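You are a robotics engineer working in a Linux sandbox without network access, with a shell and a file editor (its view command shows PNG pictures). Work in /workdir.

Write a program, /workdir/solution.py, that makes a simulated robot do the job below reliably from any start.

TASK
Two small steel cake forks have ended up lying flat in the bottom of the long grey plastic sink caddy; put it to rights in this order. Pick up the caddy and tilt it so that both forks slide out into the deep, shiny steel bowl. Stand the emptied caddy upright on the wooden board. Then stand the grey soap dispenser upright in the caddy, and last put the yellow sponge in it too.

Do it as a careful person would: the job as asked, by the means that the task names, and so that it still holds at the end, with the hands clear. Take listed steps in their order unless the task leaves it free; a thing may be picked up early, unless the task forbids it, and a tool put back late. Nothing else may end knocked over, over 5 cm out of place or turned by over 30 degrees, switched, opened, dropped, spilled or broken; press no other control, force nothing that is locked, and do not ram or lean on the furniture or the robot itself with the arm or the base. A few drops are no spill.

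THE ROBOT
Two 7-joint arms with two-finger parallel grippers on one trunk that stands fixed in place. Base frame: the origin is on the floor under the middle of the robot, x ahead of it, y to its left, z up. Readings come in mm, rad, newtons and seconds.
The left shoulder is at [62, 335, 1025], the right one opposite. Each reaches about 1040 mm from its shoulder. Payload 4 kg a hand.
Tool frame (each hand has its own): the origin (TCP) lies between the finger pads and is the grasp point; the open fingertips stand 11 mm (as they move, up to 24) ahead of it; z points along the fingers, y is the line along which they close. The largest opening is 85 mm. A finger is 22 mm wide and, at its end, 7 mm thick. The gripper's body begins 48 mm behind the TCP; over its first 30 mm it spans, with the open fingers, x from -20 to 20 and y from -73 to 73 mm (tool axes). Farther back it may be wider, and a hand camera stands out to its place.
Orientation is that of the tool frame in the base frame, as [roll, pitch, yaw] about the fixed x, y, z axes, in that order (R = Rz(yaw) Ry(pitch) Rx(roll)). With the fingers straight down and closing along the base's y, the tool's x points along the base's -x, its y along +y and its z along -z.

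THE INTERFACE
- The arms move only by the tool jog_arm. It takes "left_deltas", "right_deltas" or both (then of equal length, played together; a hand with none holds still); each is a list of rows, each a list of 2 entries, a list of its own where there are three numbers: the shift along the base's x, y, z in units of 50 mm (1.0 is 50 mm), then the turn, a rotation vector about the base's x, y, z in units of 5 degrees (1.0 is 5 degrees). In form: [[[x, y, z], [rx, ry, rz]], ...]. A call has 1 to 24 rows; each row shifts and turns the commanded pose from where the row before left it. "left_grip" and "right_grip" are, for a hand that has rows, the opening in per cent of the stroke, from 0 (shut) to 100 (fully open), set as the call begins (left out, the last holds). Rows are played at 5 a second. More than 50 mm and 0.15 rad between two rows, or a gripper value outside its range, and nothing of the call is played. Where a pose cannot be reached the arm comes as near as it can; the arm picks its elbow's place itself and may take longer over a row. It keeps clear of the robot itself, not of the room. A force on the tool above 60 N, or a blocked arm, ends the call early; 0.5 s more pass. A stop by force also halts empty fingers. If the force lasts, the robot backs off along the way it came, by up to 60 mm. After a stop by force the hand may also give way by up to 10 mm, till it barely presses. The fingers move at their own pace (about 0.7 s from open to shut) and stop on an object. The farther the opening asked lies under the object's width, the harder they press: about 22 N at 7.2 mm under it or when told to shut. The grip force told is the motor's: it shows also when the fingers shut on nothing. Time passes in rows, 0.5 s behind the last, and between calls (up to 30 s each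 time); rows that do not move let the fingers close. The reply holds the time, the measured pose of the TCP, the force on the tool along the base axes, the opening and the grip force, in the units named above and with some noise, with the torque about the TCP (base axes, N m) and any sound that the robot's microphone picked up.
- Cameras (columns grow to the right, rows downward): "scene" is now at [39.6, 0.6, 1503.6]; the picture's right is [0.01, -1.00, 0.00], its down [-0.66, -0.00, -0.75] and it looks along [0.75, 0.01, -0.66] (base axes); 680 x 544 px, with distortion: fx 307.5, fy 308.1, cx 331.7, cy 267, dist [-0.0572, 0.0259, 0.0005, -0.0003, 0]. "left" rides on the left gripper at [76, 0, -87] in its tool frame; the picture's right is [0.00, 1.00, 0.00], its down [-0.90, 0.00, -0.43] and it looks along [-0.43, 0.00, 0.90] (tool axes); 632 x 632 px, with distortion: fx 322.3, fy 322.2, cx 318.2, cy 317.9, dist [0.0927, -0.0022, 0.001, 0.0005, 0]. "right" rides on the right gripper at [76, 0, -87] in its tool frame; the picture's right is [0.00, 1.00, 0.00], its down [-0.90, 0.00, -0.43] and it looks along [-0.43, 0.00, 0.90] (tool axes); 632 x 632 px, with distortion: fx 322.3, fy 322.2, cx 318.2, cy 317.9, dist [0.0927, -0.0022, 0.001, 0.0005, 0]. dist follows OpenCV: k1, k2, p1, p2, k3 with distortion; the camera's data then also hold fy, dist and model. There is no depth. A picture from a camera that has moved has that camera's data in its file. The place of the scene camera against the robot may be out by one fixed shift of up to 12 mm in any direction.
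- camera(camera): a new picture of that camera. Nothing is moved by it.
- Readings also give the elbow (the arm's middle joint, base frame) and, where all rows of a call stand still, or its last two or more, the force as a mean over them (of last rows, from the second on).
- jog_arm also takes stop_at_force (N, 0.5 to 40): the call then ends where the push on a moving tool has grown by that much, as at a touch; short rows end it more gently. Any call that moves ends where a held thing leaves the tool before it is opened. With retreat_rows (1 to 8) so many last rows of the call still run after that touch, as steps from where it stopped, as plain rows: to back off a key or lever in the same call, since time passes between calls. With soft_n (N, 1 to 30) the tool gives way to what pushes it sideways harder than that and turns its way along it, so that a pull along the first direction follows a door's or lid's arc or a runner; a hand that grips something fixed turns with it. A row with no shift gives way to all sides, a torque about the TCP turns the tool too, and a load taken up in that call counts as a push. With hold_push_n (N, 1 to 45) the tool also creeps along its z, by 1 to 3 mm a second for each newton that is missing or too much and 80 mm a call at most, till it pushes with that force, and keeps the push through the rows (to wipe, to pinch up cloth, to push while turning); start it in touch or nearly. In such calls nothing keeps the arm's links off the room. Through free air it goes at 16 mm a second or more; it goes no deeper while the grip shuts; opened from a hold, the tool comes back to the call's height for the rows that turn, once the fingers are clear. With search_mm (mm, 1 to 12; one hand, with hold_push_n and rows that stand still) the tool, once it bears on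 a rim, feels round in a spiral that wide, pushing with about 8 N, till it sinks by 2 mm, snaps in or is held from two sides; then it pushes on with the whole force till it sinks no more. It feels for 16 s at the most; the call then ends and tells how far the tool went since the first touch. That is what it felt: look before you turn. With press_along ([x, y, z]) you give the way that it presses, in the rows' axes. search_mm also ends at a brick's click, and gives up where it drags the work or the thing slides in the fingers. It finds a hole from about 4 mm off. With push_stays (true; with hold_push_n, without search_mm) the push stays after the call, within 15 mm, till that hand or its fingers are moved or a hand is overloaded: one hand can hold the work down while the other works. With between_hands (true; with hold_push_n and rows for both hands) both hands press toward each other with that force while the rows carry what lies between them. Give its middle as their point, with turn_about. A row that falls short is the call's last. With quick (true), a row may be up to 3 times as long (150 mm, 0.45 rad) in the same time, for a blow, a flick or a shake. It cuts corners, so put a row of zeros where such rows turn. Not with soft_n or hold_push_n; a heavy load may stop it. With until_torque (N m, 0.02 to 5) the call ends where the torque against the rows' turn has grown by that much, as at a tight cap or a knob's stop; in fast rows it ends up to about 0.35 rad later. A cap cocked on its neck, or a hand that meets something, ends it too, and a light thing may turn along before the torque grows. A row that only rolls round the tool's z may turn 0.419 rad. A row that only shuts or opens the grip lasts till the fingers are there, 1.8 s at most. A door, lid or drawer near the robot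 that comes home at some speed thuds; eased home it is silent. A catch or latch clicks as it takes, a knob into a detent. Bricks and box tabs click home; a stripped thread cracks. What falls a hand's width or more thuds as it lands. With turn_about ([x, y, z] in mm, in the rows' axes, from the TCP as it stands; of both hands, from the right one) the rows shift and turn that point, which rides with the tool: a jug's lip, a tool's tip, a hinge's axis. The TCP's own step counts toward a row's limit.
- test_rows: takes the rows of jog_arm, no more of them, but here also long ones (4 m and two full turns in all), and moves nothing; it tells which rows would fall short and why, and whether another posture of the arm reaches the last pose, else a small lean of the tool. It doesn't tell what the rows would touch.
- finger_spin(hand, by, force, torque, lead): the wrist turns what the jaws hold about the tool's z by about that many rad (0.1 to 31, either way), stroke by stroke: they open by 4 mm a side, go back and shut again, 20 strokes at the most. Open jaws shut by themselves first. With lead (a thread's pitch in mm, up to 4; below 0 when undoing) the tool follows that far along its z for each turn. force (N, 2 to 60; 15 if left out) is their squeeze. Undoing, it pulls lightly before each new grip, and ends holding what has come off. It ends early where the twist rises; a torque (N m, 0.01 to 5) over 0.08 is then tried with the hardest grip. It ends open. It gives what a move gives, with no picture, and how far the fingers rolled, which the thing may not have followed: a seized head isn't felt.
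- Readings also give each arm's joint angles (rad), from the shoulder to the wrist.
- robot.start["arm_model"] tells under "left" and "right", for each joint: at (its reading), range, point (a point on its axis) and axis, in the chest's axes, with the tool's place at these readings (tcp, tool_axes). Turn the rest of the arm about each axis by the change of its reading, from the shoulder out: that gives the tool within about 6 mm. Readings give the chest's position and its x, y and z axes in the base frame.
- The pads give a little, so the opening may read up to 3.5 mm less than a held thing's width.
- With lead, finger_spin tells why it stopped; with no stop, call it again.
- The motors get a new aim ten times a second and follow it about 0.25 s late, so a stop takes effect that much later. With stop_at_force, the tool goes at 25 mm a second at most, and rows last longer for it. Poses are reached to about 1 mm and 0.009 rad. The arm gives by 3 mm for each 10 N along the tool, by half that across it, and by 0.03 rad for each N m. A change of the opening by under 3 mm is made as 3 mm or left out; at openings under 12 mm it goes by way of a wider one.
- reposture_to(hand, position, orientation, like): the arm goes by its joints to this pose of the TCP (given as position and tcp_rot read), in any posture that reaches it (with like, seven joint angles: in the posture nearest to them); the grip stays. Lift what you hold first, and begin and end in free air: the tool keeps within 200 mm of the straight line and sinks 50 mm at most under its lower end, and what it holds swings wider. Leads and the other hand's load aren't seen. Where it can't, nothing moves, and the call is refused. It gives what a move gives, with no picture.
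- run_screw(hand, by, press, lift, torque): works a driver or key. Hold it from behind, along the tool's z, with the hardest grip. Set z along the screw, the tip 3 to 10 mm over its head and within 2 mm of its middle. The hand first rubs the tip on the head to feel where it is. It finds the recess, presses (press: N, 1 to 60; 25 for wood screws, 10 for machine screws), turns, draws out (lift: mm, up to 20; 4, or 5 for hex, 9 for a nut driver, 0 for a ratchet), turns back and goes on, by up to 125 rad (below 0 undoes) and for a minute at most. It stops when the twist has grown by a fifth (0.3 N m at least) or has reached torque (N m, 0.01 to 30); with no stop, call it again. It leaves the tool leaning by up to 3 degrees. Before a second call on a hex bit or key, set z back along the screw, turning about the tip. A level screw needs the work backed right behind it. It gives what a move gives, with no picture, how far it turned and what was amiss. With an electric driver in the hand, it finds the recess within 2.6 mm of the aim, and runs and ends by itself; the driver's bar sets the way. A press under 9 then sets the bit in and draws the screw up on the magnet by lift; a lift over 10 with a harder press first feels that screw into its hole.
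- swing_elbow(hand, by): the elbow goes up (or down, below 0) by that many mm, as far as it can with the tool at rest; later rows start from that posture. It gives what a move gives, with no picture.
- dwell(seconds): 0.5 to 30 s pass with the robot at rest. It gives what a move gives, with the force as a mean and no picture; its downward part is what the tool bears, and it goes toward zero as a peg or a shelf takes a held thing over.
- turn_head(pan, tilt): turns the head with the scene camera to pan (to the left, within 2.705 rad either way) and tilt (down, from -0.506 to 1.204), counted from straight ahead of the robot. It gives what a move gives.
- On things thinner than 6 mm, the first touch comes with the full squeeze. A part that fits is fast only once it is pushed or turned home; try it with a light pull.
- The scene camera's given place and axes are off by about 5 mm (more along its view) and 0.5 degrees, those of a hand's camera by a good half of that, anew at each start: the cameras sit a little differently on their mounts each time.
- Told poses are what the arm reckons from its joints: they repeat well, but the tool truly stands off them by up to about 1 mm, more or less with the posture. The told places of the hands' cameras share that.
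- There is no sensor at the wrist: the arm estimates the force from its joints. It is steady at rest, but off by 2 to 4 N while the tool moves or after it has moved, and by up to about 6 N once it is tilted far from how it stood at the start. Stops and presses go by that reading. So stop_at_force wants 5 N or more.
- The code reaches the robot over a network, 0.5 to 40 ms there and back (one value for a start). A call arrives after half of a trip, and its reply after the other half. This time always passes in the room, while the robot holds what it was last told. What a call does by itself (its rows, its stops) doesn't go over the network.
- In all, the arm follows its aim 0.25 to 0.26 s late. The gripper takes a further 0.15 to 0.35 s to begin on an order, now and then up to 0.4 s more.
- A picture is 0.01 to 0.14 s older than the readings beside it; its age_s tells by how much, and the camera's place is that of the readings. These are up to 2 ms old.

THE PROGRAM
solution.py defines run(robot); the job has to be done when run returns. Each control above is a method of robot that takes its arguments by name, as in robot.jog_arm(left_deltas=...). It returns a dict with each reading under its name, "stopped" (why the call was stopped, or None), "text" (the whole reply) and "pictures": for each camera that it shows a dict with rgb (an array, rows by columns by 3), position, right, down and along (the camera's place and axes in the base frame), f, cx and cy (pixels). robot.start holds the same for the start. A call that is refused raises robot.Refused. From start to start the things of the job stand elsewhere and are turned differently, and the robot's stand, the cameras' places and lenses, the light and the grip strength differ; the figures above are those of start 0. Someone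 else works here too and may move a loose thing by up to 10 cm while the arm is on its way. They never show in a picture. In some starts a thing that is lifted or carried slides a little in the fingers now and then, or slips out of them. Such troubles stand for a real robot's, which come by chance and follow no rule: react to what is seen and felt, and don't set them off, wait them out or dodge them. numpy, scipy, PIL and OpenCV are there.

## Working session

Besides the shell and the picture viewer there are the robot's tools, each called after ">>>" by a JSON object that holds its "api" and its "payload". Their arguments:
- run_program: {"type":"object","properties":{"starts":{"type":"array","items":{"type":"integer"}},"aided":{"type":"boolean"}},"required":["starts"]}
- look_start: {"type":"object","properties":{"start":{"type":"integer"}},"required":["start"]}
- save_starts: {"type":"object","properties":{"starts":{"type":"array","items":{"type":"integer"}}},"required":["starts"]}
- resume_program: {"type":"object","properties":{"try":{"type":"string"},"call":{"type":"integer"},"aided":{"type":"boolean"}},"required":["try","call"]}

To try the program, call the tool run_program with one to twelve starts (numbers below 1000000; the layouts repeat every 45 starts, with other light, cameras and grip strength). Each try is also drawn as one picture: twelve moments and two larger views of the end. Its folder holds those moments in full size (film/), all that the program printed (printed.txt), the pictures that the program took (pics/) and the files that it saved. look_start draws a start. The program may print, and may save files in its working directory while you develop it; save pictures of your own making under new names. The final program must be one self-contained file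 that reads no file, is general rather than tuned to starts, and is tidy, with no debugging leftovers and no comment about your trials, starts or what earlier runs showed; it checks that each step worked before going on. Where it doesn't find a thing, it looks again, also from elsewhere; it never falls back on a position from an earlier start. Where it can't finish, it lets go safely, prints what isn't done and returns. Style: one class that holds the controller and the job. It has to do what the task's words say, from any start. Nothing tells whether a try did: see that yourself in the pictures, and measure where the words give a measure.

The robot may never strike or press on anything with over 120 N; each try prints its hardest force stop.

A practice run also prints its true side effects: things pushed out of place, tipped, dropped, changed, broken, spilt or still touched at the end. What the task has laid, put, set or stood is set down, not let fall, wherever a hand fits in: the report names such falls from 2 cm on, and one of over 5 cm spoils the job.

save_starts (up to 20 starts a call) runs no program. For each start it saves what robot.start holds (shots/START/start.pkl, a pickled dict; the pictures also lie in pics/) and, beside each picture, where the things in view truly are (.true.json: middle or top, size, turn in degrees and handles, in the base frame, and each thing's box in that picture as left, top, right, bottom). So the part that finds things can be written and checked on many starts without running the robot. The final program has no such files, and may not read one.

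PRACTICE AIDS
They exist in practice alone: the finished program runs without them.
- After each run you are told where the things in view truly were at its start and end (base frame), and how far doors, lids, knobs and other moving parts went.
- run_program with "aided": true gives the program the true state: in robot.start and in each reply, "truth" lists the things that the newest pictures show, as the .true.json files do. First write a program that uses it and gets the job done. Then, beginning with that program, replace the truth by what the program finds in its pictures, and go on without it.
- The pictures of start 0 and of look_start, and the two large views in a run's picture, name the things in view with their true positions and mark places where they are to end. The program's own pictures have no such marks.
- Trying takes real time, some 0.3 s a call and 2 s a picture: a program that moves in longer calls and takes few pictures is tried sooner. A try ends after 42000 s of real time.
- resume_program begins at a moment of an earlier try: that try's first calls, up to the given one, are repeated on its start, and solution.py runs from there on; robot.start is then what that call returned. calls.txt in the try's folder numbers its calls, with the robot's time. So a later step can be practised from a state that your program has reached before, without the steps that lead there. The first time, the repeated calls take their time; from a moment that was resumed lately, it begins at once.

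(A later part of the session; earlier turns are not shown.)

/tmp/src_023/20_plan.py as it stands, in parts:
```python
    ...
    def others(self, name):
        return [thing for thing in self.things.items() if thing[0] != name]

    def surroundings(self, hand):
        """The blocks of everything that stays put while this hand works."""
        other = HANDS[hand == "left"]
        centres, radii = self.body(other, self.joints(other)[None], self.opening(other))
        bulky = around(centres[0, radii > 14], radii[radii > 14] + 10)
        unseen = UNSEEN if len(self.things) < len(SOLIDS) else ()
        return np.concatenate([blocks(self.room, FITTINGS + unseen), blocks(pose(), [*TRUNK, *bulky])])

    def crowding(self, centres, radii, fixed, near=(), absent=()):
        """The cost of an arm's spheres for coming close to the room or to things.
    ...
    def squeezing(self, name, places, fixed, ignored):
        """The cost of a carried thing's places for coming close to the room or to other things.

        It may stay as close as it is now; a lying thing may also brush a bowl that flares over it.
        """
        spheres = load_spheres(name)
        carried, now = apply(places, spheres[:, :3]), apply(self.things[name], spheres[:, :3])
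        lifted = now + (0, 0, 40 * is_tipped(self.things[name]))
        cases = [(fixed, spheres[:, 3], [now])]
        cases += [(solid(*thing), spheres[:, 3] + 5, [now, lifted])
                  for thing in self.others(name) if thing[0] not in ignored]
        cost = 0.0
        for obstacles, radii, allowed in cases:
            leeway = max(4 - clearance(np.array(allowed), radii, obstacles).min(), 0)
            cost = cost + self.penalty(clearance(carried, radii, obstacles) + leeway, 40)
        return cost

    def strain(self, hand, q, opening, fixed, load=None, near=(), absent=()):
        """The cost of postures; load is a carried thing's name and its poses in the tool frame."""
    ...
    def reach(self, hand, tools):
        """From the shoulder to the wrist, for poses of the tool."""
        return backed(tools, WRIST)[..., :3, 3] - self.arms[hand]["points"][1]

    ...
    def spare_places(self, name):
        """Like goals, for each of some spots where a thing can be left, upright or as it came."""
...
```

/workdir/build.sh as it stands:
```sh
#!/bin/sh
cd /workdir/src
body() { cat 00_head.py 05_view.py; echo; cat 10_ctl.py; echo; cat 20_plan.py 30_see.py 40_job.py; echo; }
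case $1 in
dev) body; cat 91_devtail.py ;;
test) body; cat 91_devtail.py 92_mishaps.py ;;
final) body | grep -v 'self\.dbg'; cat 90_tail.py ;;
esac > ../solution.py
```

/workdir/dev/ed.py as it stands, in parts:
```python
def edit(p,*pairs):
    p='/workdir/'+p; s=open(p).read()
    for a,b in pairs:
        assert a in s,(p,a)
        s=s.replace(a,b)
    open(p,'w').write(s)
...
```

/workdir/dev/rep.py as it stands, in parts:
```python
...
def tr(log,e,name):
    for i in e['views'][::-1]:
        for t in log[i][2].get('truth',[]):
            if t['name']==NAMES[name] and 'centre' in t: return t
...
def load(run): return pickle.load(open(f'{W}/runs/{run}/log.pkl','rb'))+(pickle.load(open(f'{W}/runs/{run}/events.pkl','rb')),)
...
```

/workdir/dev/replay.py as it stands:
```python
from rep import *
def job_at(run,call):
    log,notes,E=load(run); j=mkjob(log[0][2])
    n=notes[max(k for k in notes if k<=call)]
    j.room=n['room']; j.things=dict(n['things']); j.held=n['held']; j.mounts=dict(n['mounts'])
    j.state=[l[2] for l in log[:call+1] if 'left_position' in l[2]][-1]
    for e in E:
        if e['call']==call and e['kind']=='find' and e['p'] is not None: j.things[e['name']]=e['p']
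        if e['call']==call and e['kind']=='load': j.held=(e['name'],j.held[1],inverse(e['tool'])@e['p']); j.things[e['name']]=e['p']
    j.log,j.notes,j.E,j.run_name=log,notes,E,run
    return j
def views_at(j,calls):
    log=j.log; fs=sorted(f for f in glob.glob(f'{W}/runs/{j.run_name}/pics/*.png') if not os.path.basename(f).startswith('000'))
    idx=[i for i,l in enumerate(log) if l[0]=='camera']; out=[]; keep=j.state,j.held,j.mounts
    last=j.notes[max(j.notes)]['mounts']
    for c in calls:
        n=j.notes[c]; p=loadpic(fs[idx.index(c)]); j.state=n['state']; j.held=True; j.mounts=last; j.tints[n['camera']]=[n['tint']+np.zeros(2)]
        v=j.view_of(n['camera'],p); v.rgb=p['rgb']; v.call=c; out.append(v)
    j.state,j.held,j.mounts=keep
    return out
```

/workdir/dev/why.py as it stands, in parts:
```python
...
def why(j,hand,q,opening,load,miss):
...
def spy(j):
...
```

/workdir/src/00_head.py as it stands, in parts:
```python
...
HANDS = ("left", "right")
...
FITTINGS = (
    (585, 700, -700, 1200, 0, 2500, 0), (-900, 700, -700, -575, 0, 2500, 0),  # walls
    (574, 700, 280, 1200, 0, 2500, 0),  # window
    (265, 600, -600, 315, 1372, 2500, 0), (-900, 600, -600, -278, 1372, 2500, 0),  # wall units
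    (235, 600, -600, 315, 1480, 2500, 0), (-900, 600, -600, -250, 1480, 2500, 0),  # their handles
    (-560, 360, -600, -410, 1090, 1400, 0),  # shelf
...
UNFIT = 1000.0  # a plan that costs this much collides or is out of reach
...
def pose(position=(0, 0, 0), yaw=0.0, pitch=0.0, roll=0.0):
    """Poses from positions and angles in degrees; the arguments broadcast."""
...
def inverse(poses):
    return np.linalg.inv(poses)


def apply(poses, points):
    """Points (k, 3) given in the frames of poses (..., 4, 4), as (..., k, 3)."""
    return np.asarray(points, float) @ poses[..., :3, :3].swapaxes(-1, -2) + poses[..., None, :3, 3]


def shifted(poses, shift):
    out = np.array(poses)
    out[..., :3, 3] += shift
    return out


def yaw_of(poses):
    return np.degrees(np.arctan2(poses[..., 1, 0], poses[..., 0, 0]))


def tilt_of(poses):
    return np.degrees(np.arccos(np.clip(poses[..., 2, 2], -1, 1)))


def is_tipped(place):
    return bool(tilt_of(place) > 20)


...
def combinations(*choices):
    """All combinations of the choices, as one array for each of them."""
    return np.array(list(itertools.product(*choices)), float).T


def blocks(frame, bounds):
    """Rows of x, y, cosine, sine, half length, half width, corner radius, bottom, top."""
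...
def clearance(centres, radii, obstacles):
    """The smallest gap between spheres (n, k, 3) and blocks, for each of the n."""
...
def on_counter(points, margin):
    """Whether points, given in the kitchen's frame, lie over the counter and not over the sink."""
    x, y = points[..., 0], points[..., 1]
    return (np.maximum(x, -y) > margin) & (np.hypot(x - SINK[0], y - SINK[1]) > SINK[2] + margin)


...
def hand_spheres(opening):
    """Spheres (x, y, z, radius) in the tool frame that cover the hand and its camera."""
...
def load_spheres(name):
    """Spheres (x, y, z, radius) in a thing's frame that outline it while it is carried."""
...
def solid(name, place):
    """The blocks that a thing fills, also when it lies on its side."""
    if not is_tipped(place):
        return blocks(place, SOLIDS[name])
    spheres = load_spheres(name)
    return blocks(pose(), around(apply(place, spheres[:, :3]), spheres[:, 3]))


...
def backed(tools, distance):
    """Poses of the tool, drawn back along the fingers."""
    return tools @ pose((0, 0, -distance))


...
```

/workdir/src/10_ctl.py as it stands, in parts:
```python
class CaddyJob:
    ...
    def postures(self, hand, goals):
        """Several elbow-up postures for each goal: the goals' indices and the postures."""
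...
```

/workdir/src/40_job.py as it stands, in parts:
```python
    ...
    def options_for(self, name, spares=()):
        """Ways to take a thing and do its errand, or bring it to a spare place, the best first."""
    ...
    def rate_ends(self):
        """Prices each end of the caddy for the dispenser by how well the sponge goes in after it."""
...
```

View /workdir/pics/z.png

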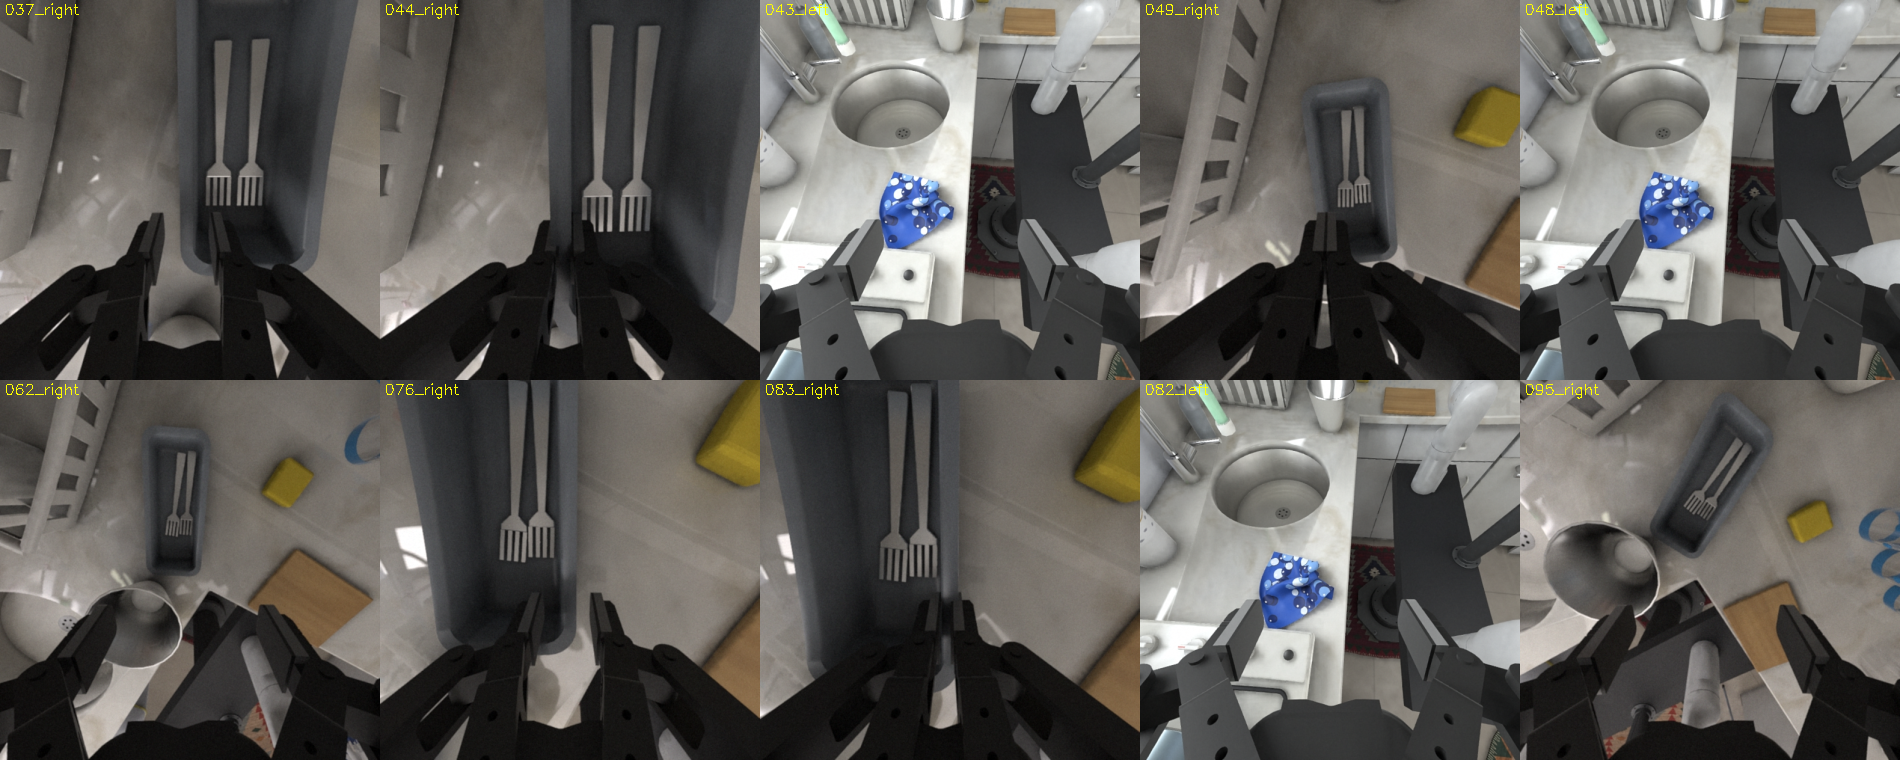

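```bash
cd /workdir/dev; export OMP_NUM_THREADS=1; grep -l "caddy sl" ../runs/*/printed.txt | tr '\n' ' '; ls -d ../runs/*start3 ../runs/*start48 ../runs/*start93; cat why.py; cat > t_138.py <<'E'
from why import *
run=sys.argv[1]
log,notes,E=load(run)
j=job_at(run,[e['call'] for e in E if e['kind']=='options' and e['name']=='caddy'][0]); j.held=None
print({k:(v[:3,3].round(),round(float(yaw_of(v)))) for k,v in j.things.items()})
for p in (pose((485,-639,900),109),pose((483,-594,900),116)):
    j.things['caddy']=j.origin=p
    o=j.options_for('caddy'); print(len(o),[(round(c),h,g[:3,3].round(),round(180-tilt_of(g))) for c,h,_,g,_ in o[:3]])
    o=j.options_for('caddy',j.spare_places('caddy')); print(len(o),[(round(c),h,g[:3,3].round(),round(180-tilt_of(g))) for c,h,_,g,_ in o[:3]])
    for grasps,liking,opening in j.grasps('caddy'):
        tools=p@grasps; sp=hand_spheres(opening); hand='right'
        c=j.crowding(apply(tools,sp[:,:3]),sp[:,3],j.surroundings(hand),('caddy',))
        for k in np.flatnonzero(c<UNFIT):
            i,q=j.postures(hand,tools[k:k+1]); s=j.strain(hand,q,opening,j.surroundings(hand),near=('caddy',)) if len(q) else []
            print(grasps[k][:3,3].round(),round(180-tilt_of(grasps[k])),round(liking[k]),'rough',round(c[k]),'reach',np.linalg.norm(j.reach(hand,tools[k])).round(),np.round(s))
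E
python3 t_138.py $(basename $(ls -d ../runs/*start93 | tail -1))
```

```text
../runs/009_start31/printed.txt ../runs/010_start13/printed.txt ../runs/010_start2/printed.txt ../runs/015_start54/printed.txt ../runs/015_start63/printed.txt ../runs/016_start79/printed.txt ../runs/020_start94/printed.txt ../runs/022_start120/printed.txt ../runs/023_start138/printed.txt ../runs/009_start3
../runs/012_start48
../runs/019_start93
../runs/020_start48
from replay import *
import collections
NF=['wall','wall2','window','unit','unit2','handle','handle2','shelf','rack','spoons','bowls','glasses','glass','jug','cup','tap','tap2','spout','lever','lever2','plant','cloth','hob','pot']
def why(j,hand,q,opening,load,miss):
    fixed=j.surroundings(hand); C,R=j.body(hand,q,opening); lo,hi=j.arms[hand]['range'].T; out={}
    out['miss']=miss>3
    for k in range(7): out[f'lim{k}']=np.minimum(q-lo,hi-q)[:,k]<0.04
    out['straight']=q[:,3]<.3; out['elbow']=C[:,4,2]<1120
    out['top']=(over_worktop(apply(inverse(j.room),C))-R-np.where(R>10,6,1)).min(1)<0
    nf=len(FITTINGS)
    if load: sp=load_spheres(load[0]); c=apply(j.forward(hand,q)[0]@load[1],sp[:,:3])
    for i in range(len(fixed)):
        nm=NF[i] if i<nf else 'trunk' if i<nf+2 else 'other'
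        out[nm]=out.get(nm,False)|(clearance(C,R,fixed[i:i+1])<0)
        if load: out['L'+nm]=out.get('L'+nm,False)|(clearance(c,sp[:,3],fixed[i:i+1])<0)
    for n,p in j.others(load[0] if load else ''):
        out[n]=clearance(C,R,solid(n,p))<0
        if load: out['L'+n]=clearance(c,sp[:,3],solid(n,p))<-3
    return {k:int(v.sum()) for k,v in out.items() if v.sum()}
def spy(j):
    tr=j.trace; cnt=collections.Counter()
    def trace(hand,q,paths,opening,load=None,cost=0.0,**scene):
        tot=np.zeros(len(q))+cost
        for k in range(paths.shape[1]):
            was=tot<UNFIT
            q2,tot=tr(hand,q,paths[:,k:k+1],opening,load,tot,**scene); died=was&(tot>=UNFIT)
            if died.any() and load:
                _,miss=j.solve(hand,q[died],paths[died,k],3)
                cnt.update({(f'lift{k} ' if k<3 and paths.shape[1]>3 else '')+a:b for a,b in why(j,hand,q2[died],opening,(load[0],load[1][died]),miss).items()})
            q=q2
        return q,tot
    j.trace=trace; return cnt
{'board': (array([ 168., -572.,  900.]), 177), 'caddy': (array([ 485., -640.,  900.]), 109), 'bowl': (array([ 456., -416.,  900.]), -6), 'dispenser': (array([ 865., -290.,  900.]), 171), 'sponge': (array([ 350., -723.,  900.]), 0)}
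15 [(22, 'right', array([62., 41., 43.]), 25), (25, 'right', array([59., 41., 43.]), 15), (26, 'right', array([ 59., -41.,  43.]), 15)]
24 [(10, 'right', array([59., 41., 43.]), 15), (10, 'right', array([59., 41., 43.]), 15), (10, 'right', array([59., 41., 43.]), 15)]
[-59. -41.  43.] 15 1 rough 4 reach 702.0 [ 7.  6. 23.  6.  8.  6.]
[-62. -41.  43.] 25 0 rough 10 reach 742.0 []
[-59.  41.  43.] 15 1 rough 1 reach 666.0 [1.000e+00 1.000e+00 1.001e+03 1.000e+00 2.000e+00 5.000e+00]
[-62.  41.  43.] 25 0 rough 15 reach 707.0 [  30.   26.   33.   24. 1016.   27.]
[59. 41. 43.] 15 1 rough 0 reach 451.0 [3. 0. 0. 0. 0. 0.]
[62. 41. 43.] 25 0 rough 2 reach 408.0 [2. 2. 3. 2. 2.]
[65. 41. 43.] 35 0 rough 16 reach 368.0 [16. 16. 16. 16. 16. 16.]
[ 59. -41.  43.] 15 1 rough 13 reach 503.0 [13. 13. 13. 13. 13. 13.]
[-98.   0.  43.] 15 6 rough 10 reach 615.0 [10. 10. 10. 10. 10. 10.]
[-98.   0.  43.] 15 9 rough 10 reach 615.0 [10. 10. 10. 10. 10. 10.]
[-98.   0.  43.] 25 5 rough 7 reach 592.0 [7. 7. 8. 7. 7. 7.]
[-98.   0.  43.] 25 8 rough 7 reach 592.0 [7. 7. 7. 7. 7. 7.]
[-98.   0.  43.] 35 5 rough 5 reach 571.0 [9. 5. 5. 5. 5. 5.]
[-98.   0.  43.] 35 8 rough 5 reach 571.0 [5. 5. 5. 5. 5. 5.]
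[-98.   0.  47.] 45 6 rough 3 reach 555.0 [3. 3. 3. 3. 3. 3.]
[-98.   0.  47.] 45 9 rough 7 reach 555.0 [   7.    7. 1025.    7.    7.    7.]
[-98.   0.  43.] 15 6 rough 11 reach 691.0 [12. 11. 25. 11. 11.]
[-98.   0.  43.] 25 5 rough 9 reach 715.0 [  19.   15.   17.   14. 1011.   14.]
[98. -0. 43.] 15 6 rough 14 reach 458.0 [14. 14. 24. 14. 14. 14.]
[98. -0. 43.] 15 9 rough 14 reach 458.0 [15. 14. 14. 14. 14. 14.]
[98. -0. 43.] 25 5 rough 5 reach 426.0 [5. 5. 5. 5. 5. 5.]
[98. -0. 43.] 25 8 rough 5 reach 426.0 [5. 5. 5. 5. 5.]
[98. -0. 43.] 35 5 rough 2 reach 396.0 [2. 2. 2. 2. 2. 2.]
[98. -0. 43.] 35 8 rough 2 reach 396.0 [2. 2. 2. 2. 2. 2.]
[98. -0. 47.] 45 6 rough 0 reach 372.0 [0. 0. 0. 0. 1. 0.]
[98. -0. 47.] 45 9 rough 1 reach 372.0 [1. 1. 1. 1. 1. 1.]
0 []
0 []
[-59. -41.  43.] 15 1 rough 6 reach 679.0 [   7.    6. 1006.    6.    7.    8.]
[-59. -41.  43.] 15 4 rough 6 reach 679.0 [7. 7. 7. 7. 7. 7.]
[-62. -41.  43.] 25 0 rough 13 reach 719.0 [1019.   34.   31.   31. 1017.   36.]
[-62. -41.  43.] 25 3 rough 13 reach 719.0 [  33.   32.   31.   31.   38. 1017.]
[-59.  41.  43.] 15 1 rough 0 reach 645.0 [   1.    0. 1000.    1.    0.    9.]
[-59.  41.  43.] 15 4 rough 3 reach 645.0 [3. 3. 3. 3. 4. 3.]
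[-62.  41.  43.] 25 0 rough 0 reach 688.0 [   6.    4. 1000.    4.    9.    6.]
[-62.  41.  43.] 25 3 rough 15 reach 688.0 [20. 19. 19. 19. 30. 21.]
[-65.  41.  43.] 35 0 rough 14 reach 725.0 []
[59. 41. 43.] 15 1 rough 6 reach 425.0 [7. 6. 6. 6. 6. 6.]
[-98.   0.  43.] 15 6 rough 0 reach 596.0 [0. 0. 4. 0. 0. 0.]
[-98.   0.  43.] 15 9 rough 0 reach 596.0 [1. 0. 0. 0. 0. 0.]
[-98.   0.  43.] 25 5 rough 0 reach 576.0 [0. 0. 1. 0. 0. 0.]
[-98.   0.  43.] 25 8 rough 0 reach 576.0 [0. 0. 0. 0. 0. 0.]
[-98.   0.  43.] 35 5 rough 0 reach 557.0 [6. 0. 0. 0. 0. 0.]
[-98.   0.  43.] 35 8 rough 0 reach 557.0 [0. 0. 0. 0. 0. 0.]
[-98.   0.  47.] 45 6 rough 0 reach 543.0 [1. 0. 0. 0. 0. 0.]
[-98.   0.  47.] 45 9 rough 3 reach 543.0 [   3.    3. 1026.    3.    3.    3.]
[-98.   0.  43.] 15 6 rough 2 reach 665.0 [ 2.  2. 17.  2.  2.]
[-98.   0.  43.] 25 5 rough 13 reach 687.0 [15. 14. 19. 13. 13.]
```

```bash
cd /workdir/dev; export OMP_NUM_THREADS=1; python3 - <<'E'
from ed import *
edit('src/20_plan.py',('''        It may stay as close as it is now; a lying thing may also brush a bowl that flares over it.
''','''        It may stay as close as it is now, and rise past a bowl that flares over it.
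'''),('''        lifted = now + (0, 0, 40 * is_tipped(self.things[name]))
''',''),('[now, lifted])\n                  for thing','[now, now + (0, 0, 40)])\n                  for thing'))
E
python3 t_138.py 019_start93 | grep -v rough; cat > t_mc.py <<'E'
from why import *
import time
part,name,N=int(sys.argv[1]),sys.argv[2],int(sys.argv[3]); rng=np.random.default_rng(part+int(sys.argv[4]) if len(sys.argv)>4 else part)
runs=[os.path.basename(r) for p in ('016','019','022') for r in sorted(glob.glob(W+f'/runs/{p}_*'))]
runs=[r for r in runs if r!='019_start94']
SP={'bowl':np.array([(0,0,20,45),(0,0,55,58),(0,0,60,58)],float),'board':np.c_[combinations((-85,0,85),(-62,0,62),(10,)).T,np.full(9,10.)]}
def fits(j,n,p):
    sp=SP.get(n) if n in SP else load_spheres(n); c=apply(p,sp[:,:3])[None]
    if not on_counter(apply(inverse(j.room),c),-5 if n=='caddy' else 5).all(): return False
    if clearance(c,sp[:,3],blocks(j.room,FITTINGS))[0]<-3: return False
    for o,q in j.others(n):
        if o=='bowl':
            r=np.hypot(*(c[0,:,:2]-q[:2,3]).T)-sp[:,3]
            if (r<np.interp(c[0,:,2]+sp[:,3]-900,(0,40,111),(36,57,74))).any(): return False
        elif clearance(c,sp[:,3],solid(o,q))[0]<0: return False
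        if n=='bowl' and o=='caddy' and clearance(c,sp[:,3]+4,solid(o,q))[0]<0: return False
    return True
def case(name):
    while True:
        run=rng.choice(runs); log,notes,E=load(run)
        j=job_at(run,[e['call'] for e in E if e['kind']=='options' and e['name']==name][0 if name!='sponge' else -1]); j.held=None; j.poured=name!='caddy'
        mv=name if rng.random()<.65 else rng.choice({'caddy':['bowl','board','sponge'],'dispenser':['bowl','sponge'],'sponge':['bowl']}[name])
        for _ in range(30):
            a=rng.uniform(0,7); r=rng.uniform(40,100); p=shifted(j.things[mv]@pose(yaw=rng.uniform(-25,25)),(r*np.cos(a),r*np.sin(a),0))
            if fits(j,mv,p): j.things[mv]=p; return j,run,mv
if __name__=='__main__':
  out=[]
  for k in range(N):
    j,run,mv=case(name); j.origin=j.things[name]
    if name=='dispenser': j.rate_ends()
    o=j.options_for(name)
    if o: out.append(round(o[0][0])); continue
    cnt=spy(j); j.options_for(name); c1=cnt.most_common(4); cnt.clear()
    o=j.options_for(name,j.spare_places(name)); out.append('aside' if o else 'STUCK')
    pickle.dump((run,name,j.things),open(f'/tmp/mc_{name}_{part}_{k}.pkl','wb'))
    print(k,out[-1],run,mv,{n:((inverse(j.room)@p)[:2,3].round().astype(int).tolist(),round(float(yaw_of(inverse(j.room)@p)))) for n,p in j.things.items() if n in(name,mv,'bowl')},c1,'' if o else cnt.most_common(4),flush=True)
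  print(name,*out)
E
timeout 560 python3 t_mc.py 0 caddy 40 > /tmp/o0 2>&1 & timeout 560 python3 t_mc.py 1 caddy 40 > /tmp/o1 2>&1; wait; cat /tmp/o0 /tmp/o1
```

```text
{'board': (array([ 168., -572.,  900.]), 177), 'caddy': (array([ 485., -640.,  900.]), 109), 'bowl': (array([ 456., -416.,  900.]), -6), 'dispenser': (array([ 865., -290.,  900.]), 171), 'sponge': (array([ 350., -723.,  900.]), 0)}
15 [(22, 'right', array([62., 41., 43.]), 25), (25, 'right', array([59., 41., 43.]), 15), (26, 'right', array([ 59., -41.,  43.]), 15)]
24 [(10, 'right', array([59., 41., 43.]), 15), (10, 'right', array([59., 41., 43.]), 15), (10, 'right', array([59., 41., 43.]), 15)]
4 [(23, 'right', array([59., 41., 43.]), 15), (24, 'right', array([59., 41., 43.]), 15), (27, 'right', array([59., 41., 43.]), 15)]
24 [(23, 'right', array([59., 41., 43.]), 15), (23, 'right', array([59., 41., 43.]), 15), (23, 'right', array([59., 41., 43.]), 15)]
6 STUCK 016_start78 caddy {'caddy': ([201, -143], 75), 'bowl': ([150, 72], -46)} [] []
19 aside 019_start101 caddy {'caddy': ([158, -25], 15), 'bowl': ([81, 73], -42)} [('lift0 miss', 1440), ('lift0 lim3', 1440), ('lift0 lim5', 1440), ('lift0 straight', 1440)] 
33 STUCK 019_start99 caddy {'caddy': ([163, -73], 103), 'bowl': ([91, 115], -45)} [] []
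caddy 27 22 24 33 19 28 STUCK 19 24 19 51 25 34 48 27 24 37 27 22 aside 51 41 32 31 34 28 34 27 22 83 34 26 46 STUCK 20 20 29 22 19 26
36 aside 022_start118 caddy {'caddy': ([161, -84], -13), 'bowl': ([153, 80], -45)} [('lift0 miss', 1344), ('lift0 lim3', 1344), ('lift0 straight', 1344), ('lift0 top', 1320)] 
caddy 23 34 20 20 25 25 28 23 28 33 36 24 29 20 51 24 24 19 29 23 35 21 32 32 18 28 35 48 21 23 25 39 24 26 29 21 aside 21 30 20
```

```bash
cd /workdir/dev; export OMP_NUM_THREADS=1; cat > t_mc2.py <<'E'
from why import *
def get(f):
    run,name,things=pickle.load(open(f,'rb')); log,notes,E=load(run)
    j=job_at(run,[e['call'] for e in E if e['kind']=='options' and e['name']==name][0 if name!='sponge' else -1]); j.held=None; j.poured=name!='caddy'; j.things=things; j.origin=things[name]
    return j,name
if __name__=='__main__':
  for f in sys.argv[1:]:
    j,name=get(f); p=j.things[name]; print(f,'AB'[int(abs(yaw_of(j.room))<20)],p[:3,3].round())
    for grasps,liking,opening in j.grasps(name):
        tools=p@grasps; sp=hand_spheres(opening)
        for hand in HANDS:
          c=j.crowding(apply(tools,sp[:,:3]),sp[:,3],j.surroundings(hand),(name,))
          for k in np.flatnonzero(c+liking<UNFIT)[:14]:
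            i,q=j.postures(hand,tools[k:k+1]); r=np.linalg.norm(j.reach(hand,tools[k])).round()
            if r>800: continue
            i2,q2=j.postures(hand,backed(tools[k:k+1],100))
            print(hand[0],grasps[k][:3,3].round(),round(180-tilt_of(grasps[k])),round(liking[k]),'rough',round(c[k]),'reach',r,len(q),why(j,hand,q,opening,None,np.zeros(len(q))) if len(q) else '',len(q2),why(j,hand,q2,opening,None,np.zeros(len(q2))) if len(q2) else '')
E
python3 t_mc2.py /tmp/mc_caddy_0_6.pkl /tmp/mc_caddy_0_33.pkl
```

```text
/tmp/mc_caddy_0_6.pkl A [897.  26. 900.]
r [-98.   0.  43.] 35 5 rough 0 reach 773.0 0  0 
r [-98.   0.  43.] 35 8 rough 0 reach 773.0 0  0 
r [-98.   0.  47.] 45 6 rough 0 reach 728.0 6 {'straight': 6} 6 {}
r [-98.   0.  47.] 45 9 rough 3 reach 728.0 6 {'straight': 6} 6 {}
/tmp/mc_caddy_0_33.pkl A [819.  42. 900.]
l [ 59. -41.  43.] 15 1 rough 11 reach 719.0 6 {} 0 
r [-98.   0.  43.] 35 5 rough 0 reach 785.0 0  0 
r [-98.   0.  43.] 35 8 rough 0 reach 785.0 0  0 
r [-98.   0.  47.] 45 6 rough 0 reach 750.0 0  6 {}
```

```bash
cd /workdir/dev; export OMP_NUM_THREADS=1; timeout 570 python3 t_mc.py 0 dispenser 50 > /tmp/o0 2>&1 & timeout 570 python3 t_mc.py 1 sponge 100 > /tmp/o1 2>&1; wait; cut -c1-260 /tmp/o0 /tmp/o1
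```

```text
6 STUCK 022_start116 dispenser {'bowl': ([90, 49], -48), 'dispenser': ([476, 46], 166)} [] []
18 STUCK 019_start92 dispenser {'bowl': ([113, 114], -43), 'dispenser': ([417, 38], 27)} [] []
dispenser 5 6 4 6 9 2 STUCK 2 11 7 4 5 3 4 3 3 7 14 STUCK 11 16 24 8 7 10 5 15 42 4 5 6 8 8 6 5 2 6 5 7 19 4 3 11 4 11 4 5 9 3 9
57 STUCK 022_start123 sponge {'bowl': ([155, 81], -47), 'sponge': ([18, -325], 21)} [] []
87 STUCK 022_start117 sponge {'bowl': ([70, 99], -44), 'sponge': ([74, -293], -14)} [] []
sponge 12 8 17 7 18 9 16 9 35 8 8 7 6 17 14 6 7 9 7 15 43 14 8 9 12 6 7 6 18 7 7 8 6 7 9 9 6 21 17 3 7 5 10 6 13 22 14 10 6 7 12 14 10 8 9 3 6 STUCK 9 7 3 9 13 18 5 19 8 9 12 37 7 6 8 9 13 8 10 9 4 11 4 4 12 6 9 26 7 STUCK 14 30 9 8 5 5 4 9 8 12 4 6
```

```bash
cd /workdir/dev; export OMP_NUM_THREADS=1; python3 t_mc2.py /tmp/mc_dispenser_0_6.pkl /tmp/mc_dispenser_0_18.pkl /tmp/mc_sponge_1_57.pkl /tmp/mc_sponge_1_87.pkl | cut -c1-170 | awk '/pkl/{n=0} {if(n++<9)print}'; cat > t_moves.py <<'E'
from replay import *
for r in sorted(glob.glob(W+'/runs/0[12]*')):
    run=os.path.basename(r)
    if not os.path.exists(r+'/events.pkl') or run<'012': continue
    log,notes,E=load(run); last={}; room=[n['room'] for n in notes.values() if n['room'] is not None][-1]
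    for i,(n,k,x) in enumerate(log):
        for t in x.get('truth',[]):
            nm=[a for a,b in NAMES.items() if b==t['name']]
            if not nm or 'centre' not in t: continue
            c=np.array(t['centre']); nm=nm[0]
            if nm in last and last[nm][1]==0:
                d=np.linalg.norm(c-last[nm][0])
                if d>8:
                    if abs(c[2]-last[nm][0][2])<2: print(run,i,nm,apply(inverse(room),[last[nm][0]])[0,:2].round(),apply(inverse(room),[c])[0,:2].round(),round(d))
                    last[nm]=(c,1)
            elif nm not in last: last[nm]=(c,0)
E
python3 t_moves.py; ls -d ../runs/0{12,13,14,15,16,17,18,19,20,21,22}* | wc -l
```

```text
/tmp/mc_dispenser_0_6.pkl A [958. 345. 900.]
l [ 0.  0. 72.] 50 3 rough 6 reach 777.0 0  0 
l [ 0.  0. 72.] 40 6 rough 4 reach 775.0 0  0 
l [ 0.  0. 72.] 50 4 rough 4 reach 743.0 0  6 {'tap': 6, 'tap2': 6}
l [ 0.  0. 72.] 40 6 rough 8 reach 752.0 0  6 {'straight': 6, 'tap2': 6}
l [ 0.  0. 72.] 50 4 rough 9 reach 714.0 6 {'elbow': 1, 'tap2': 6, 'spout': 5} 6 {'tap2': 6}
l [ 0.  0. 72.] 40 7 rough 20 reach 734.0 0  6 {'tap2': 1}
l [ 0.  0. 72.] 50 5 rough 17 reach 692.0 6 {'tap2': 5, 'spout': 1} 6 {'tap2': 6}
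l [ 0.  0. 72.] 60 4 rough 17 reach 657.0 6 {'tap2': 6, 'spout': 5} 6 {'tap2': 6, 'spout': 6}
/tmp/mc_dispenser_0_18.pkl A [923. 297. 900.]
l [ 0.  0. 72.] 40 7 rough 21 reach 789.0 0  0 
l [ 0.  0. 72.] 50 5 rough 18 reach 768.0 0  0 
l [ 0.  0. 72.] 40 7 rough 8 reach 759.0 0  0 
l [ 0.  0. 72.] 50 5 rough 8 reach 731.0 0  6 {'tap': 6, 'tap2': 6}
l [ 0.  0. 72.] 40 6 rough 10 reach 733.0 0  6 {'tap2': 3}
l [ 0.  0. 72.] 50 4 rough 11 reach 699.0 6 {'tap2': 6, 'spout': 2} 6 {'tap2': 6}
/tmp/mc_sponge_1_57.pkl A [ 898. -241.  900.]
/tmp/mc_sponge_1_87.pkl A [ 917. -178.  900.]
r [ 0.  0. 30.] 24 8 rough 2 reach 767.0 0  0 
r [ 0.  0. 30.] 36 8 rough 6 reach 705.0 6 {} 6 {'glasses': 6}
r [ 0.  0. 30.] 46 9 rough 16 reach 659.0 6 {} 6 {'glasses': 6}
r [ 0.  0. 30.] 24 2 rough 3 reach 776.0 0  0 
r [ 0.  0. 30.] 36 2 rough 20 reach 719.0 6 {} 6 {'glasses': 6}
r [ 0.  0. 30.] 24 8 rough 19 reach 793.0 0  0 
013_start65 25 bowl [123.  86.] [105.  -7.] 94
017_start95 211 bowl [96. 69.] [131. 149.] 87
019_start94 24 bowl [125.  95.] [180.  36.] 81
74
```

```bash
cd /workdir/runs; grep "caddy sl" */printed.txt; cd ../dev; export OMP_NUM_THREADS=1; cat > t_gf.py <<'E'
from replay import *
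for r in sorted(glob.glob(W+'/runs/0[12]*')):
    run=os.path.basename(r)
    if not os.path.exists(r+'/events.pkl') or run<'015': continue
    log,notes,E=load(run); L=[e for e in E if e['kind']=='load' and e['name']=='caddy']
    if not L: continue
    h=notes[L[0]['views'][0]]['held'][1]; f=log[L[0]['call']][2].get(h+'_grip_force') or notes[L[0]['views'][0]]['state'][h+'_grip_force']
    p=open(r+'/printed.txt').read()
    tl=[(tr(log,e,'caddy') or {}).get('tilt') for e in L[:1]]
    print(f"{run[:3]}_{run[9:]}:{f:.0f}N/{tl[0]}°/c{p.count('caddy sl')}d{p.count('dispenser sl')}s{p.count('sponge sl')}",end='  ')
E
python3 t_gf.py
```

```text
009_start31/printed.txt:Trying again: the caddy slid in the fingers.
009_start31/printed.txt:Trying again: the caddy slipped out.
009_start31/printed.txt:Trying again: the caddy slid in the fingers.
010_start13/printed.txt:Trying again: the caddy slipped out.
010_start2/printed.txt:Trying again: the caddy slipped out.
015_start54/printed.txt:Trying again: the caddy slid in the fingers.
015_start63/printed.txt:Trying again: the caddy slid in the fingers.
016_start79/printed.txt:Trying again: the caddy slipped out.
016_start79/printed.txt:Trying again: the caddy slid in the fingers.
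020_start94/printed.txt:Trying again: the caddy slid in the fingers.
020_start94/printed.txt:Trying again: the caddy slid in the fingers.
022_start120/printed.txt:Trying again: the caddy slid in the fingers.
023_start138/printed.txt:Trying again: the caddy slipped out.
023_start138/printed.txt:Trying again: the caddy slid in the fingers.
015_54:38N/0°/c1d0s0  015_63:36N/5°/c1d1s0  015_70:20N/5°/c0d1s0  015_71:32N/4°/c0d1s0  016_72:21N/5°/c0d0s0  016_73:32N/4°/c0d0s0  016_74:31N/4°/c0d0s0  016_75:36N/4°/c0d0s0  016_76:22N/4°/c0d0s0  016_77:21N/4°/c0d0s0  016_78:20N/4°/c0d0s0  016_79:24N/4°/c2d0s0  017_100:19N/5°/c0d1s0  017_104:23N/4°/c0d1s0  017_91:34N/5°/c0d1s0  017_95:41N/4°/c0d1s0  018_107:34N/4°/c0d1s0  018_112:40N/4°/c0d1s0  018_95:41N/4°/c0d1s0  019_101:26N/4°/c0d0s0  019_102:39N/4°/c0d0s0  019_103:37N/4°/c0d0s0  019_92:19N/4°/c0d0s0  019_93:33N/4°/c0d0s0  019_94:23N/4°/c0d0s0  019_96:22N/4°/c0d0s0  019_97:39N/4°/c0d0s0  019_98:24N/4°/c0d0s0  019_99:32N/4°/c0d0s0  020_105:43N/4°/c0d0s0  020_106:32N/4°/c0d0s0  020_48:21N/4°/c0d0s0  020_94:23N/4°/c2d2s0  021_108:30N/4°/c0d2s0  021_109:30N/4°/c0d1s0  021_110:25N/4°/c0d1s0  021_111:36N/4°/c0d1s0  021_113:44N/4°/c0d1s0  021_114:23N/4°/c0d1s0  022_115:41N/4°/c0d0s0  022_116:42N/4°/c0d0s0  022_117:40N/5°/c0d0s0  022_118:39N/4°/c0d0s0  022_119:36N/4°/c0d0s0  022_120:27N/4°/c1d0s0  022_121:29N/4°/c0d3s0  022_122:23N/4°/c0d0s0  022_123:32N/5°/c0d0s0  022_124:22N/4°/c0d1s0  
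```

```bash
cd /workdir; ./build.sh dev; python3 -c "import solution"; cp -r src /tmp/src_024
```

```text
(no output)
```

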